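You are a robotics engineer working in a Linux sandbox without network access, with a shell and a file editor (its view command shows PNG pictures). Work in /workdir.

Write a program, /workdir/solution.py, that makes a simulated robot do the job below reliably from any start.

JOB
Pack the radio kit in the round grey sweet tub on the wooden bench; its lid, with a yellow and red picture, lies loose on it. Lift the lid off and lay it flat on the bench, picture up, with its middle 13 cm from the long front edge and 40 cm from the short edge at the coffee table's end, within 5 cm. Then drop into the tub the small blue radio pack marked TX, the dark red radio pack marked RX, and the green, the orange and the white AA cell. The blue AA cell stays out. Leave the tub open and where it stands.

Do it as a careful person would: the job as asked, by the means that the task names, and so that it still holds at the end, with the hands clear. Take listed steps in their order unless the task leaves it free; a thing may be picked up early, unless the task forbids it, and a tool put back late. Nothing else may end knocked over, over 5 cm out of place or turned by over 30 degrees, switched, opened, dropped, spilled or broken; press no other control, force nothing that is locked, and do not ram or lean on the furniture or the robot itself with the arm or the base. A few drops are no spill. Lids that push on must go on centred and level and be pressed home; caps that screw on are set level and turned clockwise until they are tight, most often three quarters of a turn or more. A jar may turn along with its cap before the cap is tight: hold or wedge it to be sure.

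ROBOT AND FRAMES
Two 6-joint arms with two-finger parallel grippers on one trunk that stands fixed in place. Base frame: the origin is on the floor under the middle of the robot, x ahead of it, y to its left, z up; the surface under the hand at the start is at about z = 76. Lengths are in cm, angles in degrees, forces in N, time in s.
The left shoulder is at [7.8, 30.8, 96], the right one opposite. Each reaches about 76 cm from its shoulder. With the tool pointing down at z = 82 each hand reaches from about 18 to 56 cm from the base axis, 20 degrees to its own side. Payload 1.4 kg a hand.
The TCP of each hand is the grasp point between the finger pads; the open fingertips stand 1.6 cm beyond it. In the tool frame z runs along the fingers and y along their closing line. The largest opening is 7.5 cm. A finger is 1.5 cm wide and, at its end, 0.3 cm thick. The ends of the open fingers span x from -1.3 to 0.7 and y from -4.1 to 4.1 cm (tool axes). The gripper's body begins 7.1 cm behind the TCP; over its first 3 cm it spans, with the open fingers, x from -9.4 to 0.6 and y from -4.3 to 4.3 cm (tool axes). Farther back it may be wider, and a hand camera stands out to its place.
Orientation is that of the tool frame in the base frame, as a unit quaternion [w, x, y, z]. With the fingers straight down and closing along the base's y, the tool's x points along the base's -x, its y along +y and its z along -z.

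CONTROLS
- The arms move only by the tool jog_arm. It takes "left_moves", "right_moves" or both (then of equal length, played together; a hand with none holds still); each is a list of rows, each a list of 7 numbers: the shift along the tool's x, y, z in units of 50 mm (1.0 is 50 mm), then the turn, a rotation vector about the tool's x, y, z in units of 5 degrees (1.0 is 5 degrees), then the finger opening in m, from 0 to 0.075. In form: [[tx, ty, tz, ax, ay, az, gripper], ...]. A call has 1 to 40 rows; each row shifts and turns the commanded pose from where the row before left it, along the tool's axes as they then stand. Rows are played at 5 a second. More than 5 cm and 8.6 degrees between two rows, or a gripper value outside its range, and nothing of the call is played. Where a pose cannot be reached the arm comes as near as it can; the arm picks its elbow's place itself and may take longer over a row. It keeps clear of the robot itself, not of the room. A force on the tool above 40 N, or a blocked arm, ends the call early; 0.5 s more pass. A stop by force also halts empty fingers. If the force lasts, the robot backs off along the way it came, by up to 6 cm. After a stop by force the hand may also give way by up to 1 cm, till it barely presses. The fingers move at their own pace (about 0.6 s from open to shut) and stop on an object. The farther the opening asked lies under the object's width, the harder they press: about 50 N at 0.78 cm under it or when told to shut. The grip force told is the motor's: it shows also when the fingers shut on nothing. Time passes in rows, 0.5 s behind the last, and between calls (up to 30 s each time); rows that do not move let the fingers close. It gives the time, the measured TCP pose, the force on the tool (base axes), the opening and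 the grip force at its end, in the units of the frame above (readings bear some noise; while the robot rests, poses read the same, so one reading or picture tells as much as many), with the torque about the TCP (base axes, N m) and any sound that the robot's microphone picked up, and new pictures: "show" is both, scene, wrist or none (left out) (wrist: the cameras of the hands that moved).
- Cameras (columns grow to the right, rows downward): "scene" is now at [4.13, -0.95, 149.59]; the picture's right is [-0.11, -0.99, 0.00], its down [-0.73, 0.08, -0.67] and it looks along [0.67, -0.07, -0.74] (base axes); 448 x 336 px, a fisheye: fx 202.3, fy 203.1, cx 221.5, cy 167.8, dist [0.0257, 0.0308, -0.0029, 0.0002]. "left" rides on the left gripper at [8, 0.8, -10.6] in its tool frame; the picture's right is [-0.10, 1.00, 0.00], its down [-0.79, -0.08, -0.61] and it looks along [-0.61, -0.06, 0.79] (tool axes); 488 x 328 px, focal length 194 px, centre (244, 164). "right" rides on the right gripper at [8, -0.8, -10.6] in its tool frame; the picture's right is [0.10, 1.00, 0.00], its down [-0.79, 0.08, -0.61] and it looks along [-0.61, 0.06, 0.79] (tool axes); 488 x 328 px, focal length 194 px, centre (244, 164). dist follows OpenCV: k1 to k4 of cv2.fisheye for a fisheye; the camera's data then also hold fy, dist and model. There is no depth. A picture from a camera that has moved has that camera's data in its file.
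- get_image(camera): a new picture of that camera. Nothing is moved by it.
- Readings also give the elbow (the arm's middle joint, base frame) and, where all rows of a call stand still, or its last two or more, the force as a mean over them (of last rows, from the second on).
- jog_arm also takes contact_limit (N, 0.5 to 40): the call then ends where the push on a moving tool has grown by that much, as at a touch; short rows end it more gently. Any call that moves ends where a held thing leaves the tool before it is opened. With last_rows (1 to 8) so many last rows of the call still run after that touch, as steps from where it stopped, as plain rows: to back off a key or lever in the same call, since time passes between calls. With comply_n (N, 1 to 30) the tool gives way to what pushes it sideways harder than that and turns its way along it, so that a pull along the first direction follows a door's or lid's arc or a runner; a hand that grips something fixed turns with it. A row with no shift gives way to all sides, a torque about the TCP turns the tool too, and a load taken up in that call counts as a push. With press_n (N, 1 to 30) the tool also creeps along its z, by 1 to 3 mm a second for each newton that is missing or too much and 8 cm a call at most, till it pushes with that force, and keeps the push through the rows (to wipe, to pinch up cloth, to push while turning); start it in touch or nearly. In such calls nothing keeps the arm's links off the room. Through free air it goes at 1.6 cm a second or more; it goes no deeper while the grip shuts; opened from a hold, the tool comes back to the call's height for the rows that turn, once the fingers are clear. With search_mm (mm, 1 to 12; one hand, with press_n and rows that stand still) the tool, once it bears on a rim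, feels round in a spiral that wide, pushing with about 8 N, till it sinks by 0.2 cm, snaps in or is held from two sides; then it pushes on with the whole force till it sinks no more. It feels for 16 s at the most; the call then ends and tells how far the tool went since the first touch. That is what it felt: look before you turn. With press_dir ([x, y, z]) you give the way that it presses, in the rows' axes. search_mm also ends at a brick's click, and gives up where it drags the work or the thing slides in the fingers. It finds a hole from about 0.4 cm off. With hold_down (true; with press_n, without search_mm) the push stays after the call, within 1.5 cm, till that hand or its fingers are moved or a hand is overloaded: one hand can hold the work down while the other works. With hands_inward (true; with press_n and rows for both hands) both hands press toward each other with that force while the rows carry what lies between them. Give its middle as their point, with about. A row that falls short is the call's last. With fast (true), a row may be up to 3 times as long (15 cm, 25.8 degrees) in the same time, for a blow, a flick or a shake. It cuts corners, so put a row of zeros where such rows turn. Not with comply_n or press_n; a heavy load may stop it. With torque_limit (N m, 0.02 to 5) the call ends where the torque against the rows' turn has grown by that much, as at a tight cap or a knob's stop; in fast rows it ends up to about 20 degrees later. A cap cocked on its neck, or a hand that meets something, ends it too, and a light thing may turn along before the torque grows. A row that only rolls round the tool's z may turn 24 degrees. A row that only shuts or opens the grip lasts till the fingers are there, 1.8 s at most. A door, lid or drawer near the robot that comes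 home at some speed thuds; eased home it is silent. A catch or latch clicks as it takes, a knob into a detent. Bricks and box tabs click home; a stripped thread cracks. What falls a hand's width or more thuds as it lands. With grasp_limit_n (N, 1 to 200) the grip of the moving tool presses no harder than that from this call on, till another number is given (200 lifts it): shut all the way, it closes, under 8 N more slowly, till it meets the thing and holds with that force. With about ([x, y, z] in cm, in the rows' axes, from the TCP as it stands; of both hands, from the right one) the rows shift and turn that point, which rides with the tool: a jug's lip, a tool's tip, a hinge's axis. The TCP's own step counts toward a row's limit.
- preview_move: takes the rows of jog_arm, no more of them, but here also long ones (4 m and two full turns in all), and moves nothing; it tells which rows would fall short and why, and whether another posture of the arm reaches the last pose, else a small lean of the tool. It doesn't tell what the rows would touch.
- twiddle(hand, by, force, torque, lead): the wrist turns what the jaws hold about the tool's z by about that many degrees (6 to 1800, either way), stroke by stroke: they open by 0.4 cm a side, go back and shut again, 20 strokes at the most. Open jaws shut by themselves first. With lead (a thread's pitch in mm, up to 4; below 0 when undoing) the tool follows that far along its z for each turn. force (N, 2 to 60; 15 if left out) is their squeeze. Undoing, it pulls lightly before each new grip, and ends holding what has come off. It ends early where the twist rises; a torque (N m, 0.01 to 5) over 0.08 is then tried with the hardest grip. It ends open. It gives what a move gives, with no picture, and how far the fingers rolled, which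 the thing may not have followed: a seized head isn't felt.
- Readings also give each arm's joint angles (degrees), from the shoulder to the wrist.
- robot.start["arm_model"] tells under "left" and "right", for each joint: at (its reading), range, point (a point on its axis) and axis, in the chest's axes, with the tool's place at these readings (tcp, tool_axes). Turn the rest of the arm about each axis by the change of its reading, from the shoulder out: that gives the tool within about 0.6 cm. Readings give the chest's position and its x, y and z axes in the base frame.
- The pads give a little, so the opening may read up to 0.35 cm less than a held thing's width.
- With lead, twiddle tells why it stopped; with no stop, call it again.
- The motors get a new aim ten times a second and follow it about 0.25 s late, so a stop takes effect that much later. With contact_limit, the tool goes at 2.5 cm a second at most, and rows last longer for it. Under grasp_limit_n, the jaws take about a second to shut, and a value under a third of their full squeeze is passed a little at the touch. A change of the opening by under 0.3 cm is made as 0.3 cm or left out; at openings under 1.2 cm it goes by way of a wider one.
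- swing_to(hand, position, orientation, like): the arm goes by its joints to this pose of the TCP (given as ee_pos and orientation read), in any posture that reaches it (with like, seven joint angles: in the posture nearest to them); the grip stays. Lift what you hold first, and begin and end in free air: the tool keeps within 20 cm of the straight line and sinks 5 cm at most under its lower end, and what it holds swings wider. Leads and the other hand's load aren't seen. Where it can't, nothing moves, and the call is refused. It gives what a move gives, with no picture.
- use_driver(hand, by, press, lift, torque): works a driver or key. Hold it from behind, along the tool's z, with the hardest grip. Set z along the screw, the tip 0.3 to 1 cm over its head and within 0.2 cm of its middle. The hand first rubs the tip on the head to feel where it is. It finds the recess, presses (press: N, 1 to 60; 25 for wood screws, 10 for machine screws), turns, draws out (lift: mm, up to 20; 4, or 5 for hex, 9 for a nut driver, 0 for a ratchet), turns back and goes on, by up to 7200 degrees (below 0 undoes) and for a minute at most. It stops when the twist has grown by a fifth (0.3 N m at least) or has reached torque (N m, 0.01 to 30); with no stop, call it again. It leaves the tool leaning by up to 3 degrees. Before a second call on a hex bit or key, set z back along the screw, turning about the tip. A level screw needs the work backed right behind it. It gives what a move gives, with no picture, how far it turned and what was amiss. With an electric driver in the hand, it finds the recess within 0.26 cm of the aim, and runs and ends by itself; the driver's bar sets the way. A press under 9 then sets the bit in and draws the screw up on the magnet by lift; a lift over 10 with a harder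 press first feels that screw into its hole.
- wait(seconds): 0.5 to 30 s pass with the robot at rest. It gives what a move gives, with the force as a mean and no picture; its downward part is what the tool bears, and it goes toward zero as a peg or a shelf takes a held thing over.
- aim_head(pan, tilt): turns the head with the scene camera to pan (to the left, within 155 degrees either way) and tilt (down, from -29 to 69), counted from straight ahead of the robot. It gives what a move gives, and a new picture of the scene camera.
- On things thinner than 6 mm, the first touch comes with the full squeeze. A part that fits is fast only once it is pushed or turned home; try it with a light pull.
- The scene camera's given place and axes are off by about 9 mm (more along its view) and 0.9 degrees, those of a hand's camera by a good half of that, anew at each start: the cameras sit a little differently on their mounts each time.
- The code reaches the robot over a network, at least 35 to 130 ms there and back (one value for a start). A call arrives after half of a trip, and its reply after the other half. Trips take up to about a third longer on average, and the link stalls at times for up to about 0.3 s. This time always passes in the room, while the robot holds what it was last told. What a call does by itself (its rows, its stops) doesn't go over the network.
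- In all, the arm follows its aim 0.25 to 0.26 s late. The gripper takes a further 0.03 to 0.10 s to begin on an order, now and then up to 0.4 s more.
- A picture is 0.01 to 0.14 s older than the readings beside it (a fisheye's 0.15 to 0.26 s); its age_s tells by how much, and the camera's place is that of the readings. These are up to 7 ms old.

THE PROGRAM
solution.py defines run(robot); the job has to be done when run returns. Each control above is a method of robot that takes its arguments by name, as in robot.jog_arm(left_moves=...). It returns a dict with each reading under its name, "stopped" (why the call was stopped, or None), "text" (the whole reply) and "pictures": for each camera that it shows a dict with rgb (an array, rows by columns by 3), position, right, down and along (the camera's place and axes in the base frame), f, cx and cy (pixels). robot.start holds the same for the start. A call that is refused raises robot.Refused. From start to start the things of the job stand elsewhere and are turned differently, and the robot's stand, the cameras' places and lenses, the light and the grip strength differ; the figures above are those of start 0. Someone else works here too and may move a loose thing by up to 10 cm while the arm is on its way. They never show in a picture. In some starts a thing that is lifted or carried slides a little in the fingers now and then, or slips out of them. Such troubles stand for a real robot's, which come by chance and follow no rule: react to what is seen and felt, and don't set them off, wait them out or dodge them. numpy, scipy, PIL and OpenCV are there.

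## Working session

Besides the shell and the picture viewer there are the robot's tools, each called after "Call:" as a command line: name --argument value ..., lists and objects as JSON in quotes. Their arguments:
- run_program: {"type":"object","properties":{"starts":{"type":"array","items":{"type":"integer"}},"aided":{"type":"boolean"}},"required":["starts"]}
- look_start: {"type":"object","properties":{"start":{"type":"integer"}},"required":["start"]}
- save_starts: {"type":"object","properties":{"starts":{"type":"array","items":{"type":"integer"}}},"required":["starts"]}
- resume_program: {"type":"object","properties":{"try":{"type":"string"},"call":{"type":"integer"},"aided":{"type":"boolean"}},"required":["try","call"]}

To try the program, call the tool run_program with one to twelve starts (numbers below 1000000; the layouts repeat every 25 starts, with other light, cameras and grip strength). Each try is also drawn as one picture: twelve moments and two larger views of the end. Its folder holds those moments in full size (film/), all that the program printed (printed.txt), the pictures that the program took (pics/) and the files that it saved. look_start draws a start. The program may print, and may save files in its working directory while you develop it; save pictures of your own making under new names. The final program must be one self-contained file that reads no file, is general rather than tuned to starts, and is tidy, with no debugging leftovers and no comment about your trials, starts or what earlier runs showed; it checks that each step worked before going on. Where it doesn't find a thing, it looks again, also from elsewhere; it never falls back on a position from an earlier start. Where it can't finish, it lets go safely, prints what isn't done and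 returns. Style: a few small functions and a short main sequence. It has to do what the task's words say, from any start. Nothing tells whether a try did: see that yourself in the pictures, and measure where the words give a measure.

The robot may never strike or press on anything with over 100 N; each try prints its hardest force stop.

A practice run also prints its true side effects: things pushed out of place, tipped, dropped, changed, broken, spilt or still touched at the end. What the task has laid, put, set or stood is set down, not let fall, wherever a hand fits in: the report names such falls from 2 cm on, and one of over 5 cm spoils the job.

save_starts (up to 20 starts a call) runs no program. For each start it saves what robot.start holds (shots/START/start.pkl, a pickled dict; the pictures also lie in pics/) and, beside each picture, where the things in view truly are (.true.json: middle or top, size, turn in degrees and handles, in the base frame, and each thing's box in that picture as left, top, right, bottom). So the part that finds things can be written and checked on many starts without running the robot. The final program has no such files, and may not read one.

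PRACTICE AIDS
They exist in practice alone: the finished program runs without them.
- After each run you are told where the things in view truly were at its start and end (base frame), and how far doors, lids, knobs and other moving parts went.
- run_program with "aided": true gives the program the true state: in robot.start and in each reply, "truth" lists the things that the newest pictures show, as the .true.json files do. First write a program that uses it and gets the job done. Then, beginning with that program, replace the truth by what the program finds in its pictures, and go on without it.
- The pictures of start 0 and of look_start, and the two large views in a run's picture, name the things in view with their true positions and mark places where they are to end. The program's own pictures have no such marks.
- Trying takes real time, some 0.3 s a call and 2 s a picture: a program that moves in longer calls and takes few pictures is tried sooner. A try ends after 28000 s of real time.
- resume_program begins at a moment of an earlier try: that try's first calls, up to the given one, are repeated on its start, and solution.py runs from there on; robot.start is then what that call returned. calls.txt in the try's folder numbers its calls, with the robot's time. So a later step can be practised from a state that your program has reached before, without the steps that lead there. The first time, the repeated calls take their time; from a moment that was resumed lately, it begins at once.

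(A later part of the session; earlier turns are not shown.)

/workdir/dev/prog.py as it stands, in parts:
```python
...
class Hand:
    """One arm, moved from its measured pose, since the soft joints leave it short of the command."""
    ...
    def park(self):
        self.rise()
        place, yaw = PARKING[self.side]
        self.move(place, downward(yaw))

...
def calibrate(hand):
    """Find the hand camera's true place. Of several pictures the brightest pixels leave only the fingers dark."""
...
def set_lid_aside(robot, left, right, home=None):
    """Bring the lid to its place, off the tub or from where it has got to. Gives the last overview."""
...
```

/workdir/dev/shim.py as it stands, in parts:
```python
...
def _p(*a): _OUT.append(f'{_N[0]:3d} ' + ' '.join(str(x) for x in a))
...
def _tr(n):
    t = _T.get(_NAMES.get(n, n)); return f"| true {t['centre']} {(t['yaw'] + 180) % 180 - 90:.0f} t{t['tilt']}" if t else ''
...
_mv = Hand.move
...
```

```bash
cd /workdir/dev; cat prog.py
```

```text
"""Pack the radio kit: lay the tub's lid aside, then put two radio packs and three cells in the tub.

Lengths are in cm and angles in degrees, in the robot's base frame.
"""
from collections import namedtuple

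import cv2
import numpy as np
from scipy.optimize import least_squares
from scipy.spatial.transform import Rotation
from scipy.stats import siegelslopes

UP = np.array([0.0, 0.0, 1.0])
BENCH_Z, CARRY_Z = 76.0, 88.0
FRONT_FACE = 1.1  # so much the bench's front face adds to its top in the head camera's view
RIM_Z, RIM_RADIUS = 81.0, 8.6
LID_THICKNESS, PICTURE_RADIUS = 0.5, 7.85
LID_FROM_FRONT, LID_FROM_END, LID_TOLERANCE = 13.0, 40.0, 5.0
LID_BEARING = 45.0  # the hand comes at the lid's overhanging edge this way

SHOULDERS = {"left": np.array([6.0, 30.0, 96.0]), "right": np.array([6.0, -30.0, 96.0])}
SHOULDER_OFFSET, ARM_LENGTH, WRIST_LENGTH, WRIST_BEND = 2.0, 51.6, 7.4, 97.0
WRIST_IN_TOOL = np.array([-4.35, 0.0, -16.7])
LIGHT_PRESS, TOUCH, GRIP = 4, 16, 25  # N
PARKING = {"left": ((14, 56, 100), 60), "right": ((30, -50, 98), -20)}
OPEN_TIPS = np.array([[0.5, -3.9, 1.6], [0.5, 3.9, 1.6]])
HEAD_AIMS = [(15, 58), (25, 52), (5, 50)]
TUB_LOOKS = [(4, 89), (3, 90), (0, 93), (7, 92), (2, 96)]  # how far short of the tub's middle, and how high
LOOKOUTS = [(33, -24, 97), (44, -30, 94), (42, -12, 94), (32, -44, 95), (30, -6, 94), (38, 8, 95)]

# length: of the coloured part. berth: where it is let go, to the left of and short of the tub's middle, and how high.
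Item = namedtuple("Item", "name colour is_pack length width height opening berth")
ITEMS = [
    Item("TX pack", "blue", True, 7.3, 3.3, 2.7, 5.0, (3.5, 0.7, 78.1)),
    Item("RX pack", "red", True, 7.3, 3.3, 2.7, 5.0, (-0.7, 0.7, 78.1)),
    Item("green cell", "green", False, 4.4, 1.4, 1.4, 3.4, (-5.3, 0.5, 78.3)),
    Item("orange cell", "orange", False, 4.4, 1.4, 1.4, 3.4, (-3.9, 0.5, 78.9)),
    Item("white cell", "grey", False, 4.4, 1.4, 1.4, 3.4, (-4.6, 0.5, 79.7)),
]

# The map onto which pictures are laid as if seen from above.
GRID = 0.15
MAP = np.array([15.0, -75.0]) + GRID * np.indices((400, 1080)).transpose(1, 2, 0)


class Trouble(Exception):
    """The job cannot go on."""


# ---------------------------------------------------------------- geometry

def unit(bearing):
    return np.array([np.cos(np.radians(bearing)), np.sin(np.radians(bearing)), 0.0])


def bearing_of(vector):
    return np.degrees(np.arctan2(vector[1], vector[0]))


def apart(a, b):
    """Level distance between two points."""
    return np.hypot(a[0] - b[0], a[1] - b[1])


def at(point, z):
    return np.array([point[0], point[1], z])


def aligned(line, bearing):
    """The direction along this line that is nearest to the bearing."""
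    return bearing + (line - bearing + 90) % 180 - 90


def turn(axis, angle):
    return Rotation.from_rotvec(np.radians(angle) * np.asarray(axis, float)).as_matrix()


def downward(yaw, lean=0.0):
    """Tool axes with the fingers down, leaning forward along the yaw and closing across it."""
    return turn(UP, yaw) @ turn([0, 1, 0], 180 - lean)


def sideways(pitch):
    """Tool axes for the lid: one finger above the other, pointing down by the pitch."""
    along = turn(unit(LID_BEARING + 90), pitch) @ unit(LID_BEARING)
    across = unit(LID_BEARING - 90)
    return np.c_[across, np.cross(along, across), along]


# ---------------------------------------------------------------- seeing

class View:
    """A picture with its camera, sorted into colours that are judged against the bench's wood."""

    def __init__(self, picture):
        self.position = np.array(picture["position"])
        self.axes = np.array([picture[key] for key in ("right", "down", "along")])
        self.focal = np.array([picture["f"], picture.get("fy", picture["f"])])
        self.middle = np.array([picture["cx"], picture["cy"]])
        self.fisheye = picture.get("dist")
        rgb = cv2.GaussianBlur(picture["rgb"].astype("f4"), (0, 0), 0.7) + 4
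        red, yellow = np.log(rgb[..., 0] / rgb[..., 1]), np.log(rgb[..., 1] / rgb[..., 2])
        light = rgb.max(axis=2)
        wood = (light > 100) & (light < 252) & (red > 0.03) & (red < 0.4) & (yellow > 0.18) & (yellow < 0.55)
        if wood.sum() > 500:
            red, yellow = red - np.median(red[wood]) + 0.17, yellow - np.median(yellow[wood]) + 0.32
        self.light = light = light / np.median(light[wood] if wood.any() else light)
        self.masks = {
            "wood": (red > -0.05) & (red < 0.36) & (yellow > 0.19) & (yellow - red < 0.33) & (light > 0.3),
            "grey": (abs(red) < 0.18) & (abs(yellow - 0.02) < 0.17) & (light > 0.3),
            "blue": (red + yellow < -0.2) & (yellow < 0),
            "red": (red > 0.3) & (yellow < 0.2) & (light < 0.75),
            "green": (red < -0.15) & (yellow > 0.15),
            "orange": (red > 0.25) & (red + yellow > 0.88) & (yellow > red),
            "warm": ((yellow > 0.17) | (red > 0.25)) & (light > 0.45),
            "gaudy": ((yellow - red > 0.35) | (red > 0.33)) & (light > 0.55),
        }
        self.masks["tinted"] = self.masks["blue"] | self.masks["red"]

    def pixels(self, points):
        local = (points - self.position) @ self.axes.T
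        if self.fisheye is None:
            scale = 1 / np.maximum(local[..., 2], 1e-3)
        else:
            radius = np.hypot(local[..., 0], local[..., 1]) + 1e-9
            angle = np.arctan2(radius, local[..., 2])
            scale = angle * np.polyval([*self.fisheye[::-1], 1], angle ** 2) / radius
        return self.middle + self.focal * local[..., :2] * scale[..., None]

    def rays(self, pixels):
        """Unit sight lines through pixels of a hand camera."""
        rays = np.c_[(pixels - self.middle) / self.focal, np.ones(len(pixels))] @ self.axes
        return rays / np.linalg.norm(rays, axis=1, keepdims=True)

    def sample(self, image, points):
        """The image's values at a grid of points."""
        return cv2.remap(image.astype("f4"), self.pixels(points).astype("f4"), None, cv2.INTER_LINEAR)

    def from_above(self, z, image):
        """The image laid onto the map at height z."""
        return self.sample(image, np.dstack([MAP, np.full(MAP.shape[:2], z)]))

    def areas(self, z, *colours):
        """Where these colours lie on the map at height z."""
        layers = self.from_above(z, np.dstack([self.masks[colour] for colour in colours]))
        return np.moveaxis(np.atleast_3d(layers) > 0.5, -1, 0).astype("u1", order="C")


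class Bench:
    """The bench's front corner at the coffee table's end, and the directions of its edges."""

    def __init__(self, corner, slope):
        self.corner = corner
        self.axes = np.array([[1.0, -slope], [-slope, -1.0]]) / np.hypot(1, slope)
        self.lid_goal = at(corner + np.array([LID_FROM_FRONT, LID_FROM_END]) @ self.axes, BENCH_Z)

    def holds(self, points, margin=0.0):
        """Whether points lie over the free front strip of the bench."""
        depth, along = np.moveaxis((points[..., :2] - self.corner) @ self.axes.T, -1, 0)
        return (depth > -margin) & (depth < 32 + margin) & (along > -margin) & (along < 120 + margin)


def disc(radius):
    size = 2 * round(radius / GRID) + 1
    return cv2.getStructuringElement(cv2.MORPH_ELLIPSE, (size, size))


def opened(mask, radius):
    """The mask without its parts that are narrower than a disc of that radius."""
    return cv2.morphologyEx(mask, cv2.MORPH_OPEN, disc(radius))


def closed(mask, radius):
    """The mask with its gaps filled that are narrower than a disc of that radius."""
    return cv2.morphologyEx(mask, cv2.MORPH_CLOSE, disc(radius))


def outlines(mask):
    return cv2.findContours(mask.astype("u1"), cv2.RETR_EXTERNAL, cv2.CHAIN_APPROX_NONE)[0]


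def find_bench(view):
    """The bench, from the head camera. The coffee table is at its left end."""
    wood, = view.areas(BENCH_Z, "wood")
    found = outlines(opened(wood, 2.0))
    if not found:
        return None
    top = cv2.fillPoly(np.zeros(wood.shape, "u1"), [max(found, key=cv2.contourArea)], 1)
    xs, ys = MAP[:, 0, 0], MAP[0, :, 1]
    columns = top.sum(axis=0) * GRID > 15
    if columns.sum() * GRID < 70:
        return None
    slope, front = siegelslopes(xs[top.argmax(axis=0)][columns][::5] + FRONT_FACE, ys[columns][::5])
    depth = xs - front - slope * ys[columns].max()
    rows = (depth > 4) & (depth < 22)
    if not rows.any() or abs(slope) > 0.2:
        return None
    end = np.median(ys[::-1][top[rows, ::-1].argmax(axis=1)] + slope * depth[rows])
    return Bench(np.array([front + slope * end, end]), slope) if end < ys[-1] - 3 else None


def find_rings(view, region, z, rings, least):
    """The place in that region of the map that best fits rings of (colour, inner radius, outer radius, weight)."""
    score = 0
    for colour, inner, outer, weight in rings:
        reach = np.arange(-round(outer / GRID), round(outer / GRID) + 1) * GRID
        radius = np.hypot(*np.meshgrid(reach, reach))
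        ring = ((radius >= inner) & (radius <= outer)).astype("f4")
        score += weight * cv2.filter2D(view.from_above(z, view.masks[colour]), -1, ring / ring.sum())
    best = np.unravel_index((score * region).argmax(), score.shape)
    return at(MAP[best], z) if score[best] > least else None


def find_lid(view, bench, z):
    """A gaudy picture within a grey ring, from the head camera."""
    rings = [("gaudy", 0, 6, 1), ("gaudy", 8, 11, -1), ("grey", 8.1, 9.3, 0.5), ("grey", 6, 7.5, -0.5)]
    return find_rings(view, bench.holds(MAP), z, rings, 0.45)


def find_tub(view, near):
    """The open tub near that place: a grey wall with wood around it and none inside."""
    rings = [("wood", 0, RIM_RADIUS - 0.5, -1), ("grey", RIM_RADIUS - 2, RIM_RADIUS, 1),
             ("wood", RIM_RADIUS, RIM_RADIUS + 1.5, 1)]
    return find_rings(view, np.linalg.norm(MAP - near[:2], axis=2) < 14, RIM_Z, rings, 0.8)


def circle_mask(view, middle, radius):
    """The pixels within a level circle."""
    ring = view.pixels(np.array([middle + radius * unit(angle) for angle in range(0, 360, 10)]))
    return cv2.fillConvexPoly(np.zeros(view.light.shape, "u1"), cv2.convexHull(ring.clip(-2000, 2000).astype("i4")), 1)


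def fit_circle(view, edge, guess, radius, tcp):
    """Middle of a level circle near the guess through a hand camera's edge pixels. The hand's tilt is fitted along."""
    if len(edge) < 40:
        return None
    rays = np.array([view.rays(edge + step) for step in ((0, 0), (1, 0), (0, 1))])

    def misfit(change):
        tilt = turn([*change[3:], 0], 1)
        sights, eye = rays @ tilt.T, tcp + tilt @ (view.position - tcp) - guess - change[:3]
        spokes = eye[2] * sights[..., :2] - sights[..., 2:] * eye[:2]
        off = np.linalg.norm(spokes, axis=2) + radius * sights[..., 2]
        return off[0] / (np.hypot(*(off[1:] - off[0])) + 1e-9), spokes[0]

    def cost(change, slack):
        off = misfit(change)[0]
        return np.r_[np.sign(off) * np.sqrt(np.log1p((off / slack) ** 2) * 100 / len(off)), change / [5, 5, 1, 4, 4]]

    change = np.zeros(5)
    for slack in (12, 4, 1.5):
        change = least_squares(cost, change, args=(slack,)).x
    off, spokes = misfit(change)
    close = abs(off) < 2
    sectors = len(set(bearing_of(spokes[close].T) // 10))
    good = sectors >= 20 and close.sum() > (off > 2).sum() and abs(change[2]) < 3 and np.hypot(*change[3:]) < 12
    return guess + change[:3] if good else None


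def fit_lid(view, guess, tcp):
    """The middle of the lid's top from a hand camera, by the outline of its picture."""
    near = cv2.dilate(circle_mask(view, guess, PICTURE_RADIUS + 6), np.ones((31, 31), "u1"))
    patches = cv2.morphologyEx(near & view.masks["warm"], cv2.MORPH_OPEN, np.ones((3, 3), "u1"))
    labels = cv2.connectedComponents(patches)[1]
    votes = labels[view.masks["gaudy"] & (labels > 0)]
    if not len(votes):
        return None
    edge = outlines(labels == np.bincount(votes).argmax())[0][::2, 0]
    uncut = cv2.erode(near, np.ones((7, 7), "u1"), borderValue=0)[edge[:, 1], edge[:, 0]] > 0
    return fit_circle(view, edge[uncut], guess, PICTURE_RADIUS, tcp)


def fit_rim(view, near, tcp):
    """The middle of the tub's rim from a hand camera, by where its grey inside meets the wood."""
    guess = find_tub(view, near)
    if guess is None:
        return None
    grey, wood = (cv2.morphologyEx(view.masks[colour].astype("u1"), cv2.MORPH_OPEN, np.ones((3, 3), "u1"))
                  for colour in ("grey", "wood"))
    border = (grey > cv2.erode(grey, None)) & (cv2.dilate(wood, np.ones((7, 7), "u1")) > 0)
    band = circle_mask(view, guess, RIM_RADIUS + 1.5) > circle_mask(view, guess, RIM_RADIUS - 1.5)
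    return fit_circle(view, np.argwhere(border & band)[::2, ::-1], guess, RIM_RADIUS, tcp)


def find_item(view, item, tub):
    """Patches that look like the item lying on the wood, as (middle, bearing of its length), the best first."""
    z = BENCH_Z + item.height / 2
    patch, grey, wood, tinted = view.areas(z, item.colour, "grey", "wood", "tinted")
    light = view.from_above(z, view.light)
    off_rim = np.linalg.norm(MAP - tub[:2], axis=2) - RIM_RADIUS
    wall = np.zeros_like(grey)
    if item.colour == "grey":  # its dimmer mirror image belongs to the tub's wall
        wall |= grey & (light < 0.66 * cv2.dilate(light * grey, disc(2.5))) & (off_rim < 4)
    wall |= cv2.dilate(opened(grey & ~wall, 1.8), disc(GRID)) & (off_rim < 8)
    patch = opened(patch & ~wall, GRID)
    if item.is_pack:  # its lettering belongs to it, its narrow plug does not
        patch = opened(closed(patch | (cv2.dilate(patch, disc(2.5)) & grey & ~wall), 0.6), 0.9)
    found = []
    for outline in outlines(closed(patch, 0.45)):
        if not 0.3 < cv2.contourArea(outline) * GRID ** 2 / (item.length * item.width) < 3:
            continue
        body = cv2.fillConvexPoly(np.zeros_like(patch), cv2.convexHull(outline), 1)
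        inside, around = body > 0, cv2.dilate(body, disc(1.3)) > cv2.dilate(body, disc(0.3))
        middle, on_wood = at(MAP[inside].mean(axis=0), z), (wood | wall)[around].mean()
        spread, directions = np.linalg.eigh(np.cov(MAP[inside].T))
        width, length = np.sqrt(13 * spread)
        misfit = np.hypot(np.log(length / item.length), np.log(width / item.width))
        shaped = misfit < (0.45 if item.is_pack else 0.7) and length > 1.6 * width
        grazing = apart(middle, view.position) > 3 * (view.position[2] - z)
        if not shaped or grazing or on_wood < 0.54 or not wood[around].any():
            continue
        if not item.is_pack:
            shade = light / np.median(light[around & (wood > 0)])
            capped = shade[(inside | around) & (light > 0)].min() < 0.6
            white = np.percentile(shade[inside], 75) > 0.87 and tinted[inside | around].mean() < 0.02
            if not capped or (item.colour == "grey" and not white):
                continue
        found.append((misfit - on_wood, middle, bearing_of(directions[:, 1])))
< truncated lines 320-390 >
...(**{self.side + "_moves": self.rows_to(tcp, axes, step)}, **options)
            self.read(reply)
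            if reply["stopped"] and "left the tool" not in reply["stopped"]:
                return False
            cut_short = reply["stopped"] or any("out of reach" in key for key in reply)
            if not cut_short and (within is None or np.linalg.norm(self.tcp - tcp) < within):
                return True
        return np.linalg.norm(self.tcp - tcp) < 2 * (within or 0.5)

    def press(self, seconds):
        """Creep along the fingers till they bear lightly on something."""
        rows = [[0] * 6 + [self.opening / 100]] * (5 * seconds)
        self.read(self.robot.jog_arm(**{self.side + "_moves": rows}, press_n=LIGHT_PRESS))

    def bearing(self, point):
        return bearing_of(point - SHOULDERS[self.side])

    def reaches(self, tcp, axes):
        """Whether the arm is long enough for this pose and its wrist bends far enough."""
        wrist = tcp + axes @ WRIST_IN_TOOL - SHOULDERS[self.side]
        outward = unit(bearing_of(wrist))
        dip = np.arctan2(-axes[2, 2], axes[:, 2] @ outward)
        x, z = wrist @ outward - SHOULDER_OFFSET - WRIST_LENGTH * np.cos(dip), wrist[2] + WRIST_LENGTH * np.sin(dip)
        stretch = np.hypot(x, z) / ARM_LENGTH
        return stretch < 0.975 and np.degrees(np.arctan2(z, x) - np.arccos(stretch) + dip) < WRIST_BEND

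    def overhand(self, point, yaw, gap=0.0, lean=20.0):
        """Tool axes for coming at the point from that gap above it.

        The lean keeps the fingers' slanted backs off the tub's rim. It is less near the trunk,
        and the hand leans outward too where it would not reach otherwise.
        """
        lean = min(lean, max(3 * (apart(point, SHOULDERS[self.side]) - 24), 6))
        for outward in range(0, 36, 2):
            axes = turn(unit(self.bearing(point) + 90), -outward) @ downward(yaw, lean)
            if self.reaches(point, axes) and self.reaches(point - gap * axes[:, 2], axes):
                break
        return axes

    def rise(self, ahead=0.0):
        """Up to the carrying height and that far ahead, but inward as far as the arm needs."""
        if self.tcp[2] < CARRY_Z - 1.5:
            top = at(self.tcp + ahead * unit(0), CARRY_Z)
            ways = [top - inward * unit(self.bearing(top)) for inward in range(15)]
            self.move(next((way for way in ways if self.reaches(way, self.axes)), top), step=2, within=1.2)

    def set_down(self, tcp, axes):
        """Lower the held thing till it is there or touches something, and let it go."""
        self.move(at(tcp, RIM_Z + 1), axes, step=0.6)
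        self.move(tcp, axes, step=0.6, contact_limit=TOUCH)
        self.move(opening=min(self.width + 1.1, 7.5))

    def park(self):
        self.rise()
        place, yaw = PARKING[self.side]
        self.move(place, downward(yaw))

    def holds(self, *widths):
        """Whether the shut fingers have stopped on something of about these widths."""
        return self.opening == 0 and max(min(widths) - 0.6, 0.15) < self.width < max(widths) + 0.6

    def picture(self):
        return self.robot.get_image(camera=self.side)["pictures"][self.side]

    def look(self):
        return View({**self.picture(), "position": self.tcp + self.axes @ self.lens})


def calibrate(hand):
    """Find the hand camera's true place. Of several pictures the brightest pixels leave only the fingers dark."""
    light = hand.robot.start["pictures"][hand.side]["rgb"].max(axis=2)
    for shift in ((0, 0, 0), (-2, 10, -4), (4, 20, -6)):
        place, yaw = PARKING[hand.side]
        hand.move(np.add(place, shift), downward(yaw), opening=7.5)
        picture = hand.picture()
        light = np.maximum(light, picture["rgb"].max(axis=2))
        hand.lens = find_lens(picture, light.astype("f4"), hand.tcp, hand.axes)
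        if hand.lens is not None:
            return
    hand.lens = (picture["position"] - hand.tcp) @ hand.axes


# ---------------------------------------------------------------- the lid

def overview(robot, home=None):
    """The bench, the lid and the tub as the head camera sees them.

    home is where the lid first lay. The tub is None while the lid lies on it.
    """
    for pan, tilt in HEAD_AIMS:
        view = View(robot.aim_head(pan=pan, tilt=tilt)["pictures"]["scene"])
        bench = find_bench(view)
        lid = None if bench is None else find_lid(view, bench, RIM_Z + LID_THICKNESS)
        if lid is None:
            continue
        if home is None or apart(lid, home) < RIM_RADIUS:
            return bench, lid, None
        lid, tub = find_lid(view, bench, BENCH_Z + LID_THICKNESS), find_tub(view, home)
        if lid is not None:
            return bench, lid, home if tub is None else tub
    raise Trouble("the bench and the lid are not in view")


def sight_lid(hand, guess):
    """The middle of the lid's top, as the hand finds it from just before the pinch."""
    way, lid = unit(LID_BEARING), None
    hand.move(guess - 14 * way + 13 * UP, sideways(50), opening=4)
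    for height, pitch in ((10, 38), (7, 30), (8, 34)):
        hand.move(guess - 13.5 * way + height * UP, sideways(pitch), step=2)
        seen = fit_lid(hand.look(), at(guess, RIM_Z + LID_THICKNESS), hand.tcp)
        if seen is not None:
            if lid is not None and apart(seen, lid) < 1.5:
                return seen
            guess = lid = seen
    return lid


def lift_lid(hand, lid):
    """Slip one finger under the overhang, tip the lid up to the fingers' slope, pinch it and lift it off."""
    way = unit(LID_BEARING)
    for back, height, pitch, opening, step, within in (
            (12.5, 1.2, 28, 4.0, 1.5, 0.4), (9.5, 0.0, 28, 4.0, 1.0, 0.3), (7.8, -0.2, 28, 4.0, 1.0, 0.3),
            (7.7, 1.4, 25, 2.1, 0.5, 0.4), (7.4, 3.2, 22, 1.5, 0.5, 0.4), (7.1, 5.6, 20, 0.0, 0.6, None)):
        if not hand.move(lid - back * way + height * UP, sideways(pitch), opening, step, within):
            hand.move(lid - 12.5 * way + UP, sideways(28), opening=4, step=0.6)
            return False
    hand.move(lid - 7.1 * way + 10 * UP, sideways(18), step=1, within=1.0)
    return hand.holds(LID_THICKNESS)


def lay_lid(hand, goal):
    """Set the held lid's far edge on the bench, lower its near edge on one finger and draw the finger out."""
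    way, axes = unit(LID_BEARING), sideways(42)
    hand.move(goal - 7.1 * way + 15 * UP, sideways(22), step=2)
    hand.move(goal - 7.1 * way + 10.5 * UP, sideways(24), step=1, within=0.6)
    if not hand.holds(LID_THICKNESS):
        return
    hand.move(goal - 7.1 * way + 7.0 * UP, sideways(24), step=0.7)
    hand.move(opening=2.5)
    low = goal - 7.7 * way + 0.6 * UP - axes @ [0, 1.75, 1.6]
    hand.move(low, axes, opening=3.5, step=0.7)
    hand.move(low - 4 * way + 0.3 * UP, axes, step=0.7, within=0.8)


def withdraw(hand):
    """From the sideways pose back to parking."""
    hand.move(at(hand.tcp, 93), sideways(42))
    hand.move((34, -10, 97), downward(20, 20))
    hand.park()


def slide_lid(hand, lid, goal):
    """Press lightly on the lid's middle and slide it to the goal."""
    above = at(lid, RIM_Z + 3.5)
    axes = hand.overhand(above, hand.bearing(lid), lean=0)
    hand.move(above + 7 * UP, hand.overhand(above + 7 * UP, hand.bearing(lid), lean=0), opening=2)
    if hand.move(above, axes, step=2, within=0.8):
        hand.press(seconds=5)
        hand.move(hand.tcp + at(goal - lid, 0), axes, step=0.6, press_n=LIGHT_PRESS)
    hand.park()


def set_lid_aside(robot, left, right, home=None):
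    """Bring the lid to its place, off the tub or from where it has got to. Gives the last overview."""
    bench, lid, tub = overview(robot, home)
    home = lid if home is None else home
    for _ in range(6):
        if tub is None:
            seen = sight_lid(right, lid)
            if seen is not None and lift_lid(right, seen):
                lay_lid(right, at(seen + bench.lid_goal - lid, BENCH_Z + 0.7 * (seen[2] - lid[2])))
            withdraw(right)
        elif apart(lid, bench.lid_goal) > LID_TOLERANCE / 2:
            slide_lid(left, lid, bench.lid_goal)
        else:
            break
        bench, lid, tub = overview(robot, home)
    if tub is None or apart(lid, bench.lid_goal) > LID_TOLERANCE:
        raise Trouble("the lid does not get to its place")
    return bench, lid, tub


# ---------------------------------------------------------------- the kit

class Tub:
    """The open tub, as the hand finds it from where it lets things go."""

    def __init__(self, hand, guess):
        self.hand, self.middle, self.yaw = hand, guess, hand.bearing(guess)
        hand.move(opening=0)
        self.look()

    def look(self):
        """Look in from above and find the rim anew. Gives the view."""
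        hand = self.hand
        for short, z in TUB_LOOKS:
            place = at(self.middle - short * unit(self.yaw), z)
            hand.move(place, hand.overhand(place, self.yaw), step=2.5)
            view = hand.look()
            seen = fit_rim(view, self.middle, hand.tcp)
            if seen is not None:
                shift, self.middle = apart(seen, self.middle), seen
                if shift < 3:
                    return view
        raise Trouble("the hand camera does not find the tub")

    def contains(self, item):
        return shows_in_tub(self.look(), item, self.middle)

    def clearance(self, point, opening):
        """The shift that keeps open fingers above this point outside the rim."""
        lack = RIM_RADIUS + opening / 2 + 1.7 - apart(point, self.middle)
        return np.clip(lack, 0, 3) * unit(bearing_of(point - self.middle))


def close_in(hand, item, tub, middle, yaw):
    """Come down on the item, looking at each step. Gives its place, or None if it is not where it was."""
    gaps = [12.0, 7.5, 4.8] if item.is_pack else [12.0, 7.0, 4.0]
    for gap in gaps + gaps[-1:] * 2:
        axes = hand.overhand(middle, yaw, gap)
        hover = middle - gap * axes[:, 2] + tub.clearance(middle, item.opening)
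        if not hand.move(hover, axes, item.opening, step=gap / 4, within=gap / 12):
            return None
        view = hand.look()
        seen = [place for place in find_item(view, item, tub.middle) if apart(place[0], middle) < 0.8 * gap - 1.5]
        if not seen:
            return None
        off, (middle, line) = apart(seen[0][0], middle), seen[0]
        turned, yaw = aligned(line, yaw) - yaw, aligned(line, yaw)
        if gap == gaps[-1] and off < 0.6 and abs(turned) < 8:
            break
    return pack_middle(view, middle, yaw) if item.is_pack else middle, yaw


def locate(hand, item, tub, bench, lookout):
    """Look for the item from the lookout and close in on it. Gives its place, or None."""
    hand.rise()
    hand.move(lookout, hand.overhand(np.array(lookout), hand.bearing(lookout), lean=0), opening=0)
    places = [(middle, line) for middle, line in find_item(hand.look(), item, tub.middle)
              if bench.holds(middle, margin=5) and apart(middle, tub.middle) > 7 and apart(middle, bench.lid_goal) > 12]
    for middle, line in places[:2]:
        place = close_in(hand, item, tub, middle, aligned(line, hand.bearing(middle)))
        if place is not None:
            return place
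        hand.rise()
    return None


def grasp(hand, item, tub, middle, yaw, deeper):
    """Take the item: a pack by its upper half, a cell with the fingertips down at the bench."""
    axes = hand.overhand(middle, yaw, gap=4.5)

    def place(opening, height):
        lowest = min((axes @ [x, y * opening / 2, 1.6])[2] for x in (-0.7, 0.7) for y in (-1, 1))
        return middle + axes[:, 2] * (BENCH_Z + height - lowest - middle[2]) / axes[2, 2]

    aside = tub.clearance(middle, item.opening)
    if aside.any():  # come in from the side, below the rim
        hover = place(item.opening, (item.height + RIM_Z - BENCH_Z) / 2)
        hand.move(hover + aside, axes, step=0.6, within=0.4)
        hand.move(hover, axes, step=0.4, within=0.4)
    if item.is_pack:
        reached = hand.move(place(item.opening, 0.7 - deeper), axes, step=0.6, within=0.5)
    else:
        reached = (hand.move(place(item.opening, 0.5), axes, step=0.6, within=0.4)
                   and hand.move(place(2.2, -0.35 - deeper), axes, opening=2.2, step=0.4))
    if reached:
        hand.move(opening=0, grasp_limit_n=GRIP)
    if not hand.holds(item.width, item.height):
        hand.move(opening=item.opening)
    elif middle[0] < tub.middle[0] - 5 and abs(middle[1] - tub.middle[1]) > RIM_RADIUS + 5:
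        hand.move(hand.tcp + 2.5 * UP, step=1)  # leave the bench's edge while the item is still low
        hand.rise(ahead=tub.middle[0] - 3 - middle[0])
    hand.rise()
    return hand.holds(item.width, item.height)


def put_in(hand, item, tub):
    """Lower the held item to its berth in the tub and let it go, unless it is lost on the way."""
    tub.look()
    left, short, z = item.berth
    berth = at(tub.middle + left * unit(tub.yaw + 90) - short * unit(tub.yaw), z)
    axes = hand.overhand(at(berth, 85), tub.yaw)
    tcp = berth - axes[:, 2] * (1.2 if item.is_pack else 0.7)
    hand.move(at(tcp, 85), axes, step=1.5, within=0.4)
    if hand.holds(item.width, item.height):
        hand.set_down(tcp, axes)
    hand.rise()


def pack(hand, item, tub, bench):
    """Get one item into the tub, trying again if it is moved, missed or lost."""
    misses = unseen = 0
    for lookout in LOOKOUTS * 3:
        place = locate(hand, item, tub, bench, lookout)
        unseen = unseen + 1 if place is None else 0
        if unseen > len(LOOKOUTS):
            break
        if place is None:
            continue
        if not grasp(hand, item, tub, *place, deeper=0.3 * min(misses, 2)):
            misses += 1
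            continue
        put_in(hand, item, tub)
        if tub.contains(item):
            return True
    return tub.contains(item)


# ---------------------------------------------------------------- the job

def let_go(hand):
    """Lower what the hand may still hold before opening, then park."""
    if hand.opening == 0 and hand.width > 0.15:
        hand.set_down(at(hand.tcp, BENCH_Z + 3), hand.axes)
    hand.park()


def run(robot):
    left, right = Hand(robot, "left"), Hand(robot, "right")
    todo = ["lid", *(item.name for item in ITEMS), "last check of the lid"]
    try:
        left.park()
        calibrate(right)
        bench, lid, tub = set_lid_aside(robot, left, right)
        todo.remove("lid")
        tub = Tub(right, tub)
        for item in ITEMS:
            if pack(right, item, tub, bench):
                todo.remove(item.name)
        right.park()
        set_lid_aside(robot, left, right, home=tub.middle)
        todo.remove("last check of the lid")
    except (Trouble, robot.Refused) as trouble:
        print("Stopped:", trouble)
        let_go(right)
        let_go(left)
    print("Not done: " + ", ".join(todo) if todo else "The kit is packed and the lid lies at its place.")
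```

```bash
cd /workdir/dev; cat mk.sh; cat shim.py; cat watch.py; cat nudge.py; cat inj_lid.py
```

```text
#!/bin/bash
# mk.sh [final] [extra.py]
cd /workdir/dev
if [ "$1" = final ]; then cp prog.py ../solution.py; else cat prog.py shim.py $1 > ../solution.py; fi
python -c "import ast;ast.parse(open('/workdir/solution.py').read())" && wc -l ../solution.py


# ======== development shim (not part of the final program)
import pickle as _pk, sys as _sys, time as _time
np.set_printoptions(precision=2, suppress=True, linewidth=220, legacy='1.25')
_LOG, _T, _OUT, _N = [], {}, [], [0]
def _p(*a): _OUT.append(f'{_N[0]:3d} ' + ' '.join(str(x) for x in a))
class _Robot:
    def __init__(s, r): s.r, s.start, s.Refused = r, r.start, r.Refused; s.note(r.start)
    def note(s, r):
        for t in r.get('truth', []): _T[t['name']] = t
    def __getattr__(s, n):
        def f(**k):
            r = getattr(s.r, n)(**k); _N[0] += 1; s.note(r); s.last = r
            x = [(k, r[k]) for k in r if 'sound' in k or 'hear' in k or 'reach' in k or 'short' in k]
            if r.get('stopped') or x: _p('   !!', r.get('stopped') or '', x or '')
            return r
        return f
def _wrap(name, show):
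    f = globals()[name]
    def g(*a, **k):
        r = f(*a, **k); _p(name, show(r, *a, **k)); return r
    globals()[name] = g
_NAMES = dict(zip([i.name for i in ITEMS], ['radio transmitter', 'radio receiver', 'green AA cell', 'orange AA cell', 'white AA cell']))
def _tr(n):
    t = _T.get(_NAMES.get(n, n)); return f"| true {t['centre']} {(t['yaw'] + 180) % 180 - 90:.0f} t{t['tilt']}" if t else ''
def _inhand(s):
    t = _T.get(_NAMES.get(_CUR[0], 'sweet tub lid'))
    return f"held {((t['centre'] - s.tcp) @ s.axes).round(1)} t{t['tilt']}" if t and s.opening == 0 and s.width > 0.2 else ''
_mv = Hand.move
def _move(s, tcp=None, axes=None, opening=None, step=3.0, within=None, **o):
    t = s.tcp if tcp is None else np.array(tcp, float); n = _N[0]; ok = _mv(s, tcp, axes, opening, step, within, **o); r = s.robot.last
    _p('  mv', _sys._getframe(1).f_code.co_name, 'x%d' % (_N[0] - n), s.tcp, 'err', s.tcp - t, 'w', s.width, 'F', r[s.side + '_ft_force'], '' if ok else 'FAIL', _inhand(s)); return ok
Hand.move = _move
_lk = Hand.look
def _look(s):
    pic = {**s.picture(), "position": s.tcp + s.axes @ s.lens}
    _LOG.append((_N[0], _sys._getframe(1).f_code.co_name, _CUR[0], pic, s.tcp, s.axes, dict(_T))); return View(pic)
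Hand.look = _look
_CUR = ['']
_pack = pack
def pack(hand, item, *a, **k):
    _CUR[0] = item.name; _p('=====', item.name); r = _pack(hand, item, *a, **k); _p('packed', r, _tr(item.name)); return r
_wrap('find_lens', lambda r, *a: r)
_wrap('overview', lambda r, *a: f"corner {r[0].corner} goal {r[0].lid_goal} lid {r[1]} tub {r[2]} {_tr('sweet tub lid')} {_tr('sweet tub')}")
_wrap('fit_lid', lambda r, *a: f"{r} {_tr('sweet tub lid')}")
_wrap('fit_rim', lambda r, *a: f"{r} {_tr('sweet tub')}")
_wrap('pack_middle', lambda r, v, m, y: f"shift {apart(r, m):.1f}")
_wrap('find_item', lambda r, v, i, *a: f"{[(p[0][:2], round(aligned(p[1], 0))) for p in r]} {_tr(i.name)}".replace('array', ''))
_wrap('shows_in_tub', lambda r, v, i, t: f"{r} {_tr(i.name)}")
_wrap('grasp', lambda r, h, i, *a, **k: f"{r} {_tr(i.name)}")
_wrap('put_in', lambda r, h, i, *a: r)
_wrap('lift_lid', lambda r, *a: r)
_run = run
def run(robot):
    try: _run(_Robot(robot))
    finally:
        _pk.dump(_LOG, open('log.pkl', 'wb')); open('trace.txt', 'w').write('\n'.join(_OUT) + '\n')
_mv2 = Hand.move
def _move2(s, *a, **k):
    n = _sys._getframe(1).f_code.co_name
    ok = _mv(s, *a, **k); r = s.robot.last; F = r[s.side + '_ft_force']; x = ''
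    if n in _WATCH:
        s.robot.get_image(camera='right' if n == 'lift_lid' else s.side); x = _tr('sweet tub lid') + _tr('sweet tub')
    _p('  mv', n, s.tcp, 'w', s.width, 'F', F, '' if ok else 'FAIL', x); return ok
Hand.move = _move2
_WATCH = ['lift_lid', 'slide_lid']
import sys,glob,re,numpy as np
out=[]
for p in sys.argv[1:]:
 for d in sorted(glob.glob(f'/workdir/runs/{p}*')):
    try:tr=open(d+'/trace.txt').read()
    except:continue
    o=re.findall(r'overview.*\| true (\[[^\]]*\]) (-?\d+) t\d+\n',tr)
    if len(o)<2 or 'INJECT' in tr[:tr.index('overview',tr.index('overview')+9)]:continue
    a,b=np.array(eval(o[0][0])),np.array(eval(o[1][0]));h=re.search(r'held (\[.*?\]) t(\d+)',tr)
    out.append((round(float(np.linalg.norm(b-a)),1),(b-a)[:2].round(1).tolist(),int(o[1][1])-int(o[0][1]),d[-11:],h and h[1]))
for o in sorted(out)[::-1][:22]:print(*o)
print(len(out),np.percentile([o[0] for o in out],[25,50,75,90]))

# ======== development drop injector
_ARM = {}
def _drop_rows(hand, rows, when):
    """open the fingers from the first row at which when(tcp) holds"""
    p, R = hand.tcp.copy(), hand.axes.copy()
    for k, r in enumerate(rows):
        p = p + R @ np.array(r[:3]) * 5; R = R @ turn(np.array(r[3:6]), 5)
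        if when(p):
            _p('   !! INJECT drop at', p)
            return rows[:k] + [q[:6] + [min(hand.width + 2.5, 7.5) / 100] for q in rows[k:] + rows[-1:] * 2] + rows[-1:] * 3
_rt = Hand.rows_to
def _rows(s, tcp, axes, step):
    rows = _rt(s, tcp, axes, step)
    if _ARM.get('when') and s.side == 'right' and s.opening == 0 and s.width > 0.2:
        new = _drop_rows(s, rows, _ARM['when'])
        if new: _ARM['when'] = None; return new[:40]
    return rows
Hand.rows_to = _rows
def _rng(robot): return np.random.default_rng(int(abs(sum(robot.start['right_ee_pos']) * 1000)))
def _run(robot):
    left, right = Hand(robot, "left"), Hand(robot, "right"); g = _rng(robot)
    left.park(); calibrate(right)
    l0 = np.array(_T['sweet tub lid']['centre']); u = g.uniform(-3, 8); print('drop at', u)
    _ARM['when'] = (lambda p: p[2] > l0[2] + 10 + 0.4 * u - 0.5) if u < 0 else (lambda p: p[1] + 5 - l0[1] > u)
    bench, lid, tub = set_lid_aside(robot, left, right)
    print(lid - bench.lid_goal, tub)
    right.look()
```

```bash
cd /workdir/dev; sed -n 316,395p prog.py; cat > watch_lid.py <<'EOF'
_mv2 = Hand.move
def _move2(s, *a, **k):
    n = _sys._getframe(1).f_code.co_name
    ok = _mv(s, *a, **k); r = s.robot.last; F = r[s.side + '_ft_force']; x = ''
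    if n in _WATCH:
        s.robot.get_image(camera='scene'); x = _tr('sweet tub lid') + _tr('sweet tub')
    _p('  mv', n, s.tcp, 'w', s.width, 'F', F, '' if ok else 'FAIL', x); return ok
Hand.move = _move2
_WATCH = ['lift_lid', 'lay_lid']
def _run(robot):
    left, right = Hand(robot, "left"), Hand(robot, "right")
    left.park(); calibrate(right)
    bench, lid, tub = set_lid_aside(robot, left, right)
    print(lid - bench.lid_goal, tub)
EOF
./mk.sh watch_lid.py; python nudge.py 01 02
```

```text
            if not capped or (item.colour == "grey" and not white):
                continue
        found.append((misfit - on_wood, middle, bearing_of(directions[:, 1])))
    return [place[1:] for place in sorted(found, key=lambda place: place[0])]


def pack_middle(view, middle, yaw):
    """A pack's middle from that of its coloured part: it lies nearer where the plug stands out toward the hand."""
    line = middle - np.arange(5.3, 8.3, GRID)[:, None] * unit(yaw)
    wood = cv2.erode(view.sample(view.masks["wood"], line[None]), np.ones((1, 4), "u1"), anchor=(0, 0)) > 0.5
    return middle - GRID * wood.argmax() * unit(yaw)


def shows_in_tub(view, item, tub):
    """Whether a hand camera above the tub sees the item's colour through its opening."""
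    patch, tinted = view.areas(BENCH_Z + 1.5, item.colour, "tinted")
    patch &= view.from_above(BENCH_Z + 1.5, circle_mask(view, tub, RIM_RADIUS - 0.5)) > 0.5
    patch &= np.linalg.norm(MAP - tub[:2], axis=2) < RIM_RADIUS
    if item.colour == "grey" and patch.any():  # brighter than the tub around it, and not a pack's lettering
        light = view.from_above(BENCH_Z + 1.5, view.light)
        shade = np.maximum(cv2.dilate(cv2.erode(light * patch, disc(0.9)), disc(3)), np.median(light[patch > 0]))
        patch &= (light > 1.3 * shade) & (closed(opened(tinted, GRID), 1.0) == 0)
    return any(cv2.contourArea(outline) * GRID ** 2 > 0.9 for outline in outlines(opened(patch, 0.3)))


def find_lens(picture, light, tcp, axes):
    """The hand camera's place in the tool frame, from where the open fingertips show dark in the image 'light'."""
    view, sums = View(picture), np.zeros((3, 4))
    for tip, (u, v) in zip(OPEN_TIPS, view.pixels(tcp + OPEN_TIPS @ axes.T).astype(int)):
        window = cv2.GaussianBlur(light, (0, 0), 0.7)[v - 35:v + 50, u - 40:u + 40]
        dark = window < (np.percentile(window[-8:], 10) + np.median(window[:15])) / 2
        if not dark[-1].any():
            return None
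        labels = cv2.connectedComponents(dark.astype("u1"))[1]
        rows, columns = np.nonzero(labels == np.bincount(labels[-1][dark[-1]]).argmax())
        pixel = [columns[rows <= rows.min() + 1].mean() + u - 40, rows.min() + v - 35]
        ray = view.rays(np.array([pixel]))[0] @ axes
        across = np.eye(3) - np.outer(ray, ray)
        sums += np.c_[across, across @ tip]
    lens = np.linalg.solve(sums[:, :3], sums[:, 3])
    rays_meet = np.linalg.norm(across @ (tip - lens)) < 0.2
    return lens if rays_meet and np.linalg.norm(lens - (view.position - tcp) @ axes) < 3 else None


# ---------------------------------------------------------------- moving

class Hand:
    """One arm, moved from its measured pose, since the soft joints leave it short of the command."""

    def __init__(self, robot, side):
        self.robot, self.side = robot, side
        self.opening, self.lens = 7.5, None
        self.read(robot.start)

    def read(self, reply):
        w, *xyz = reply[self.side + "_orientation"]
        self.axes = Rotation.from_quat([*xyz, w]).as_matrix()
        self.tcp = np.array(reply[self.side + "_ee_pos"])
        self.width = reply[self.side + "_gripper_width"]

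    def rows_to(self, tcp, axes, step):
        shift, spin = tcp - self.tcp, Rotation.from_matrix(self.axes.T @ axes).as_rotvec(degrees=True)
        count = int(min(max(np.linalg.norm(shift) / step, np.linalg.norm(spin) / min(4 * step, 8)), 38)) + 1
        grip = self.opening / 100
        rows = [[*shift @ self.axes @ turn(spin, k / count) / count / 5, *spin / count / 5, grip] for k in range(count)]
        return np.array(rows + [[0] * 6 + [grip]]).tolist()

    def move(self, tcp=None, axes=None, opening=None, step=3.0, within=None, **options):
        """Go straight there, correcting till it is within that distance. False if it is blocked or stays short."""
        tcp = self.tcp if tcp is None else np.array(tcp, float)
        axes = self.axes if axes is None else axes
        self.opening = self.opening if opening is None else opening
        for _ in range(5):
            reply = self.robot.jog_arm(**{self.side + "_moves": self.rows_to(tcp, axes, step)}, **options)
            self.read(reply)
            if reply["stopped"] and "left the tool" not in reply["stopped"]:
                return False
            cut_short = reply["stopped"] or any("out of reach" in key for key in reply)
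            if not cut_short and (within is None or np.linalg.norm(self.tcp - tcp) < within):
                return True
798 ../solution.py
3.0 [1.0, 2.8] 18 022_start79 [0.9 1.4 8.5]
2.9 [0.8, 2.8] 18 022_start76 [0.8 0.6 8.6]
1.7 [0.8, 1.5] 10 014_start56 None
1.6 [0.1, 1.6] 8 010_start26 None
1.5 [0.8, 1.3] 12 017_start31 None
1.4 [0.7, 1.2] 12 014_start59 None
1.0 [-0.1, 1.0] 6 014_start54 None
0.8 [-0.1, 0.8] 1 010_start25 None
0.8 [-0.3, 0.7] 2 019_start65 [0.9 1.1 8.6]
0.8 [-0.3, 0.7] 0 013_start44 None
0.7 [0.5, 0.5] 6 012_start31 None
0.7 [0.3, 0.6] 1 013_start40 None
0.7 [-0.1, 0.7] 1 012_start35 None
0.7 [-0.2, 0.7] -1 018_start35 [1.7 2.4 8.9]
0.7 [-0.3, 0.6] 1 019_start68 [ 0.  -0.4  7.7]
0.6 [0.2, 0.6] 3 012_start29 None
0.6 [0.0, 0.6] 2 014_start51 None
0.6 [-0.1, 0.6] 2 021_start75 [0.8 1.3 8.8]
0.6 [-0.2, 0.6] 1 014_start43 None
0.6 [-0.3, 0.5] -3 014_start60 None
0.5 [0.2, 0.5] 3 017_start34 None
0.5 [0.0, 0.5] -2 013_start41 None
55 [0.2  0.4  0.7  1.24]
```

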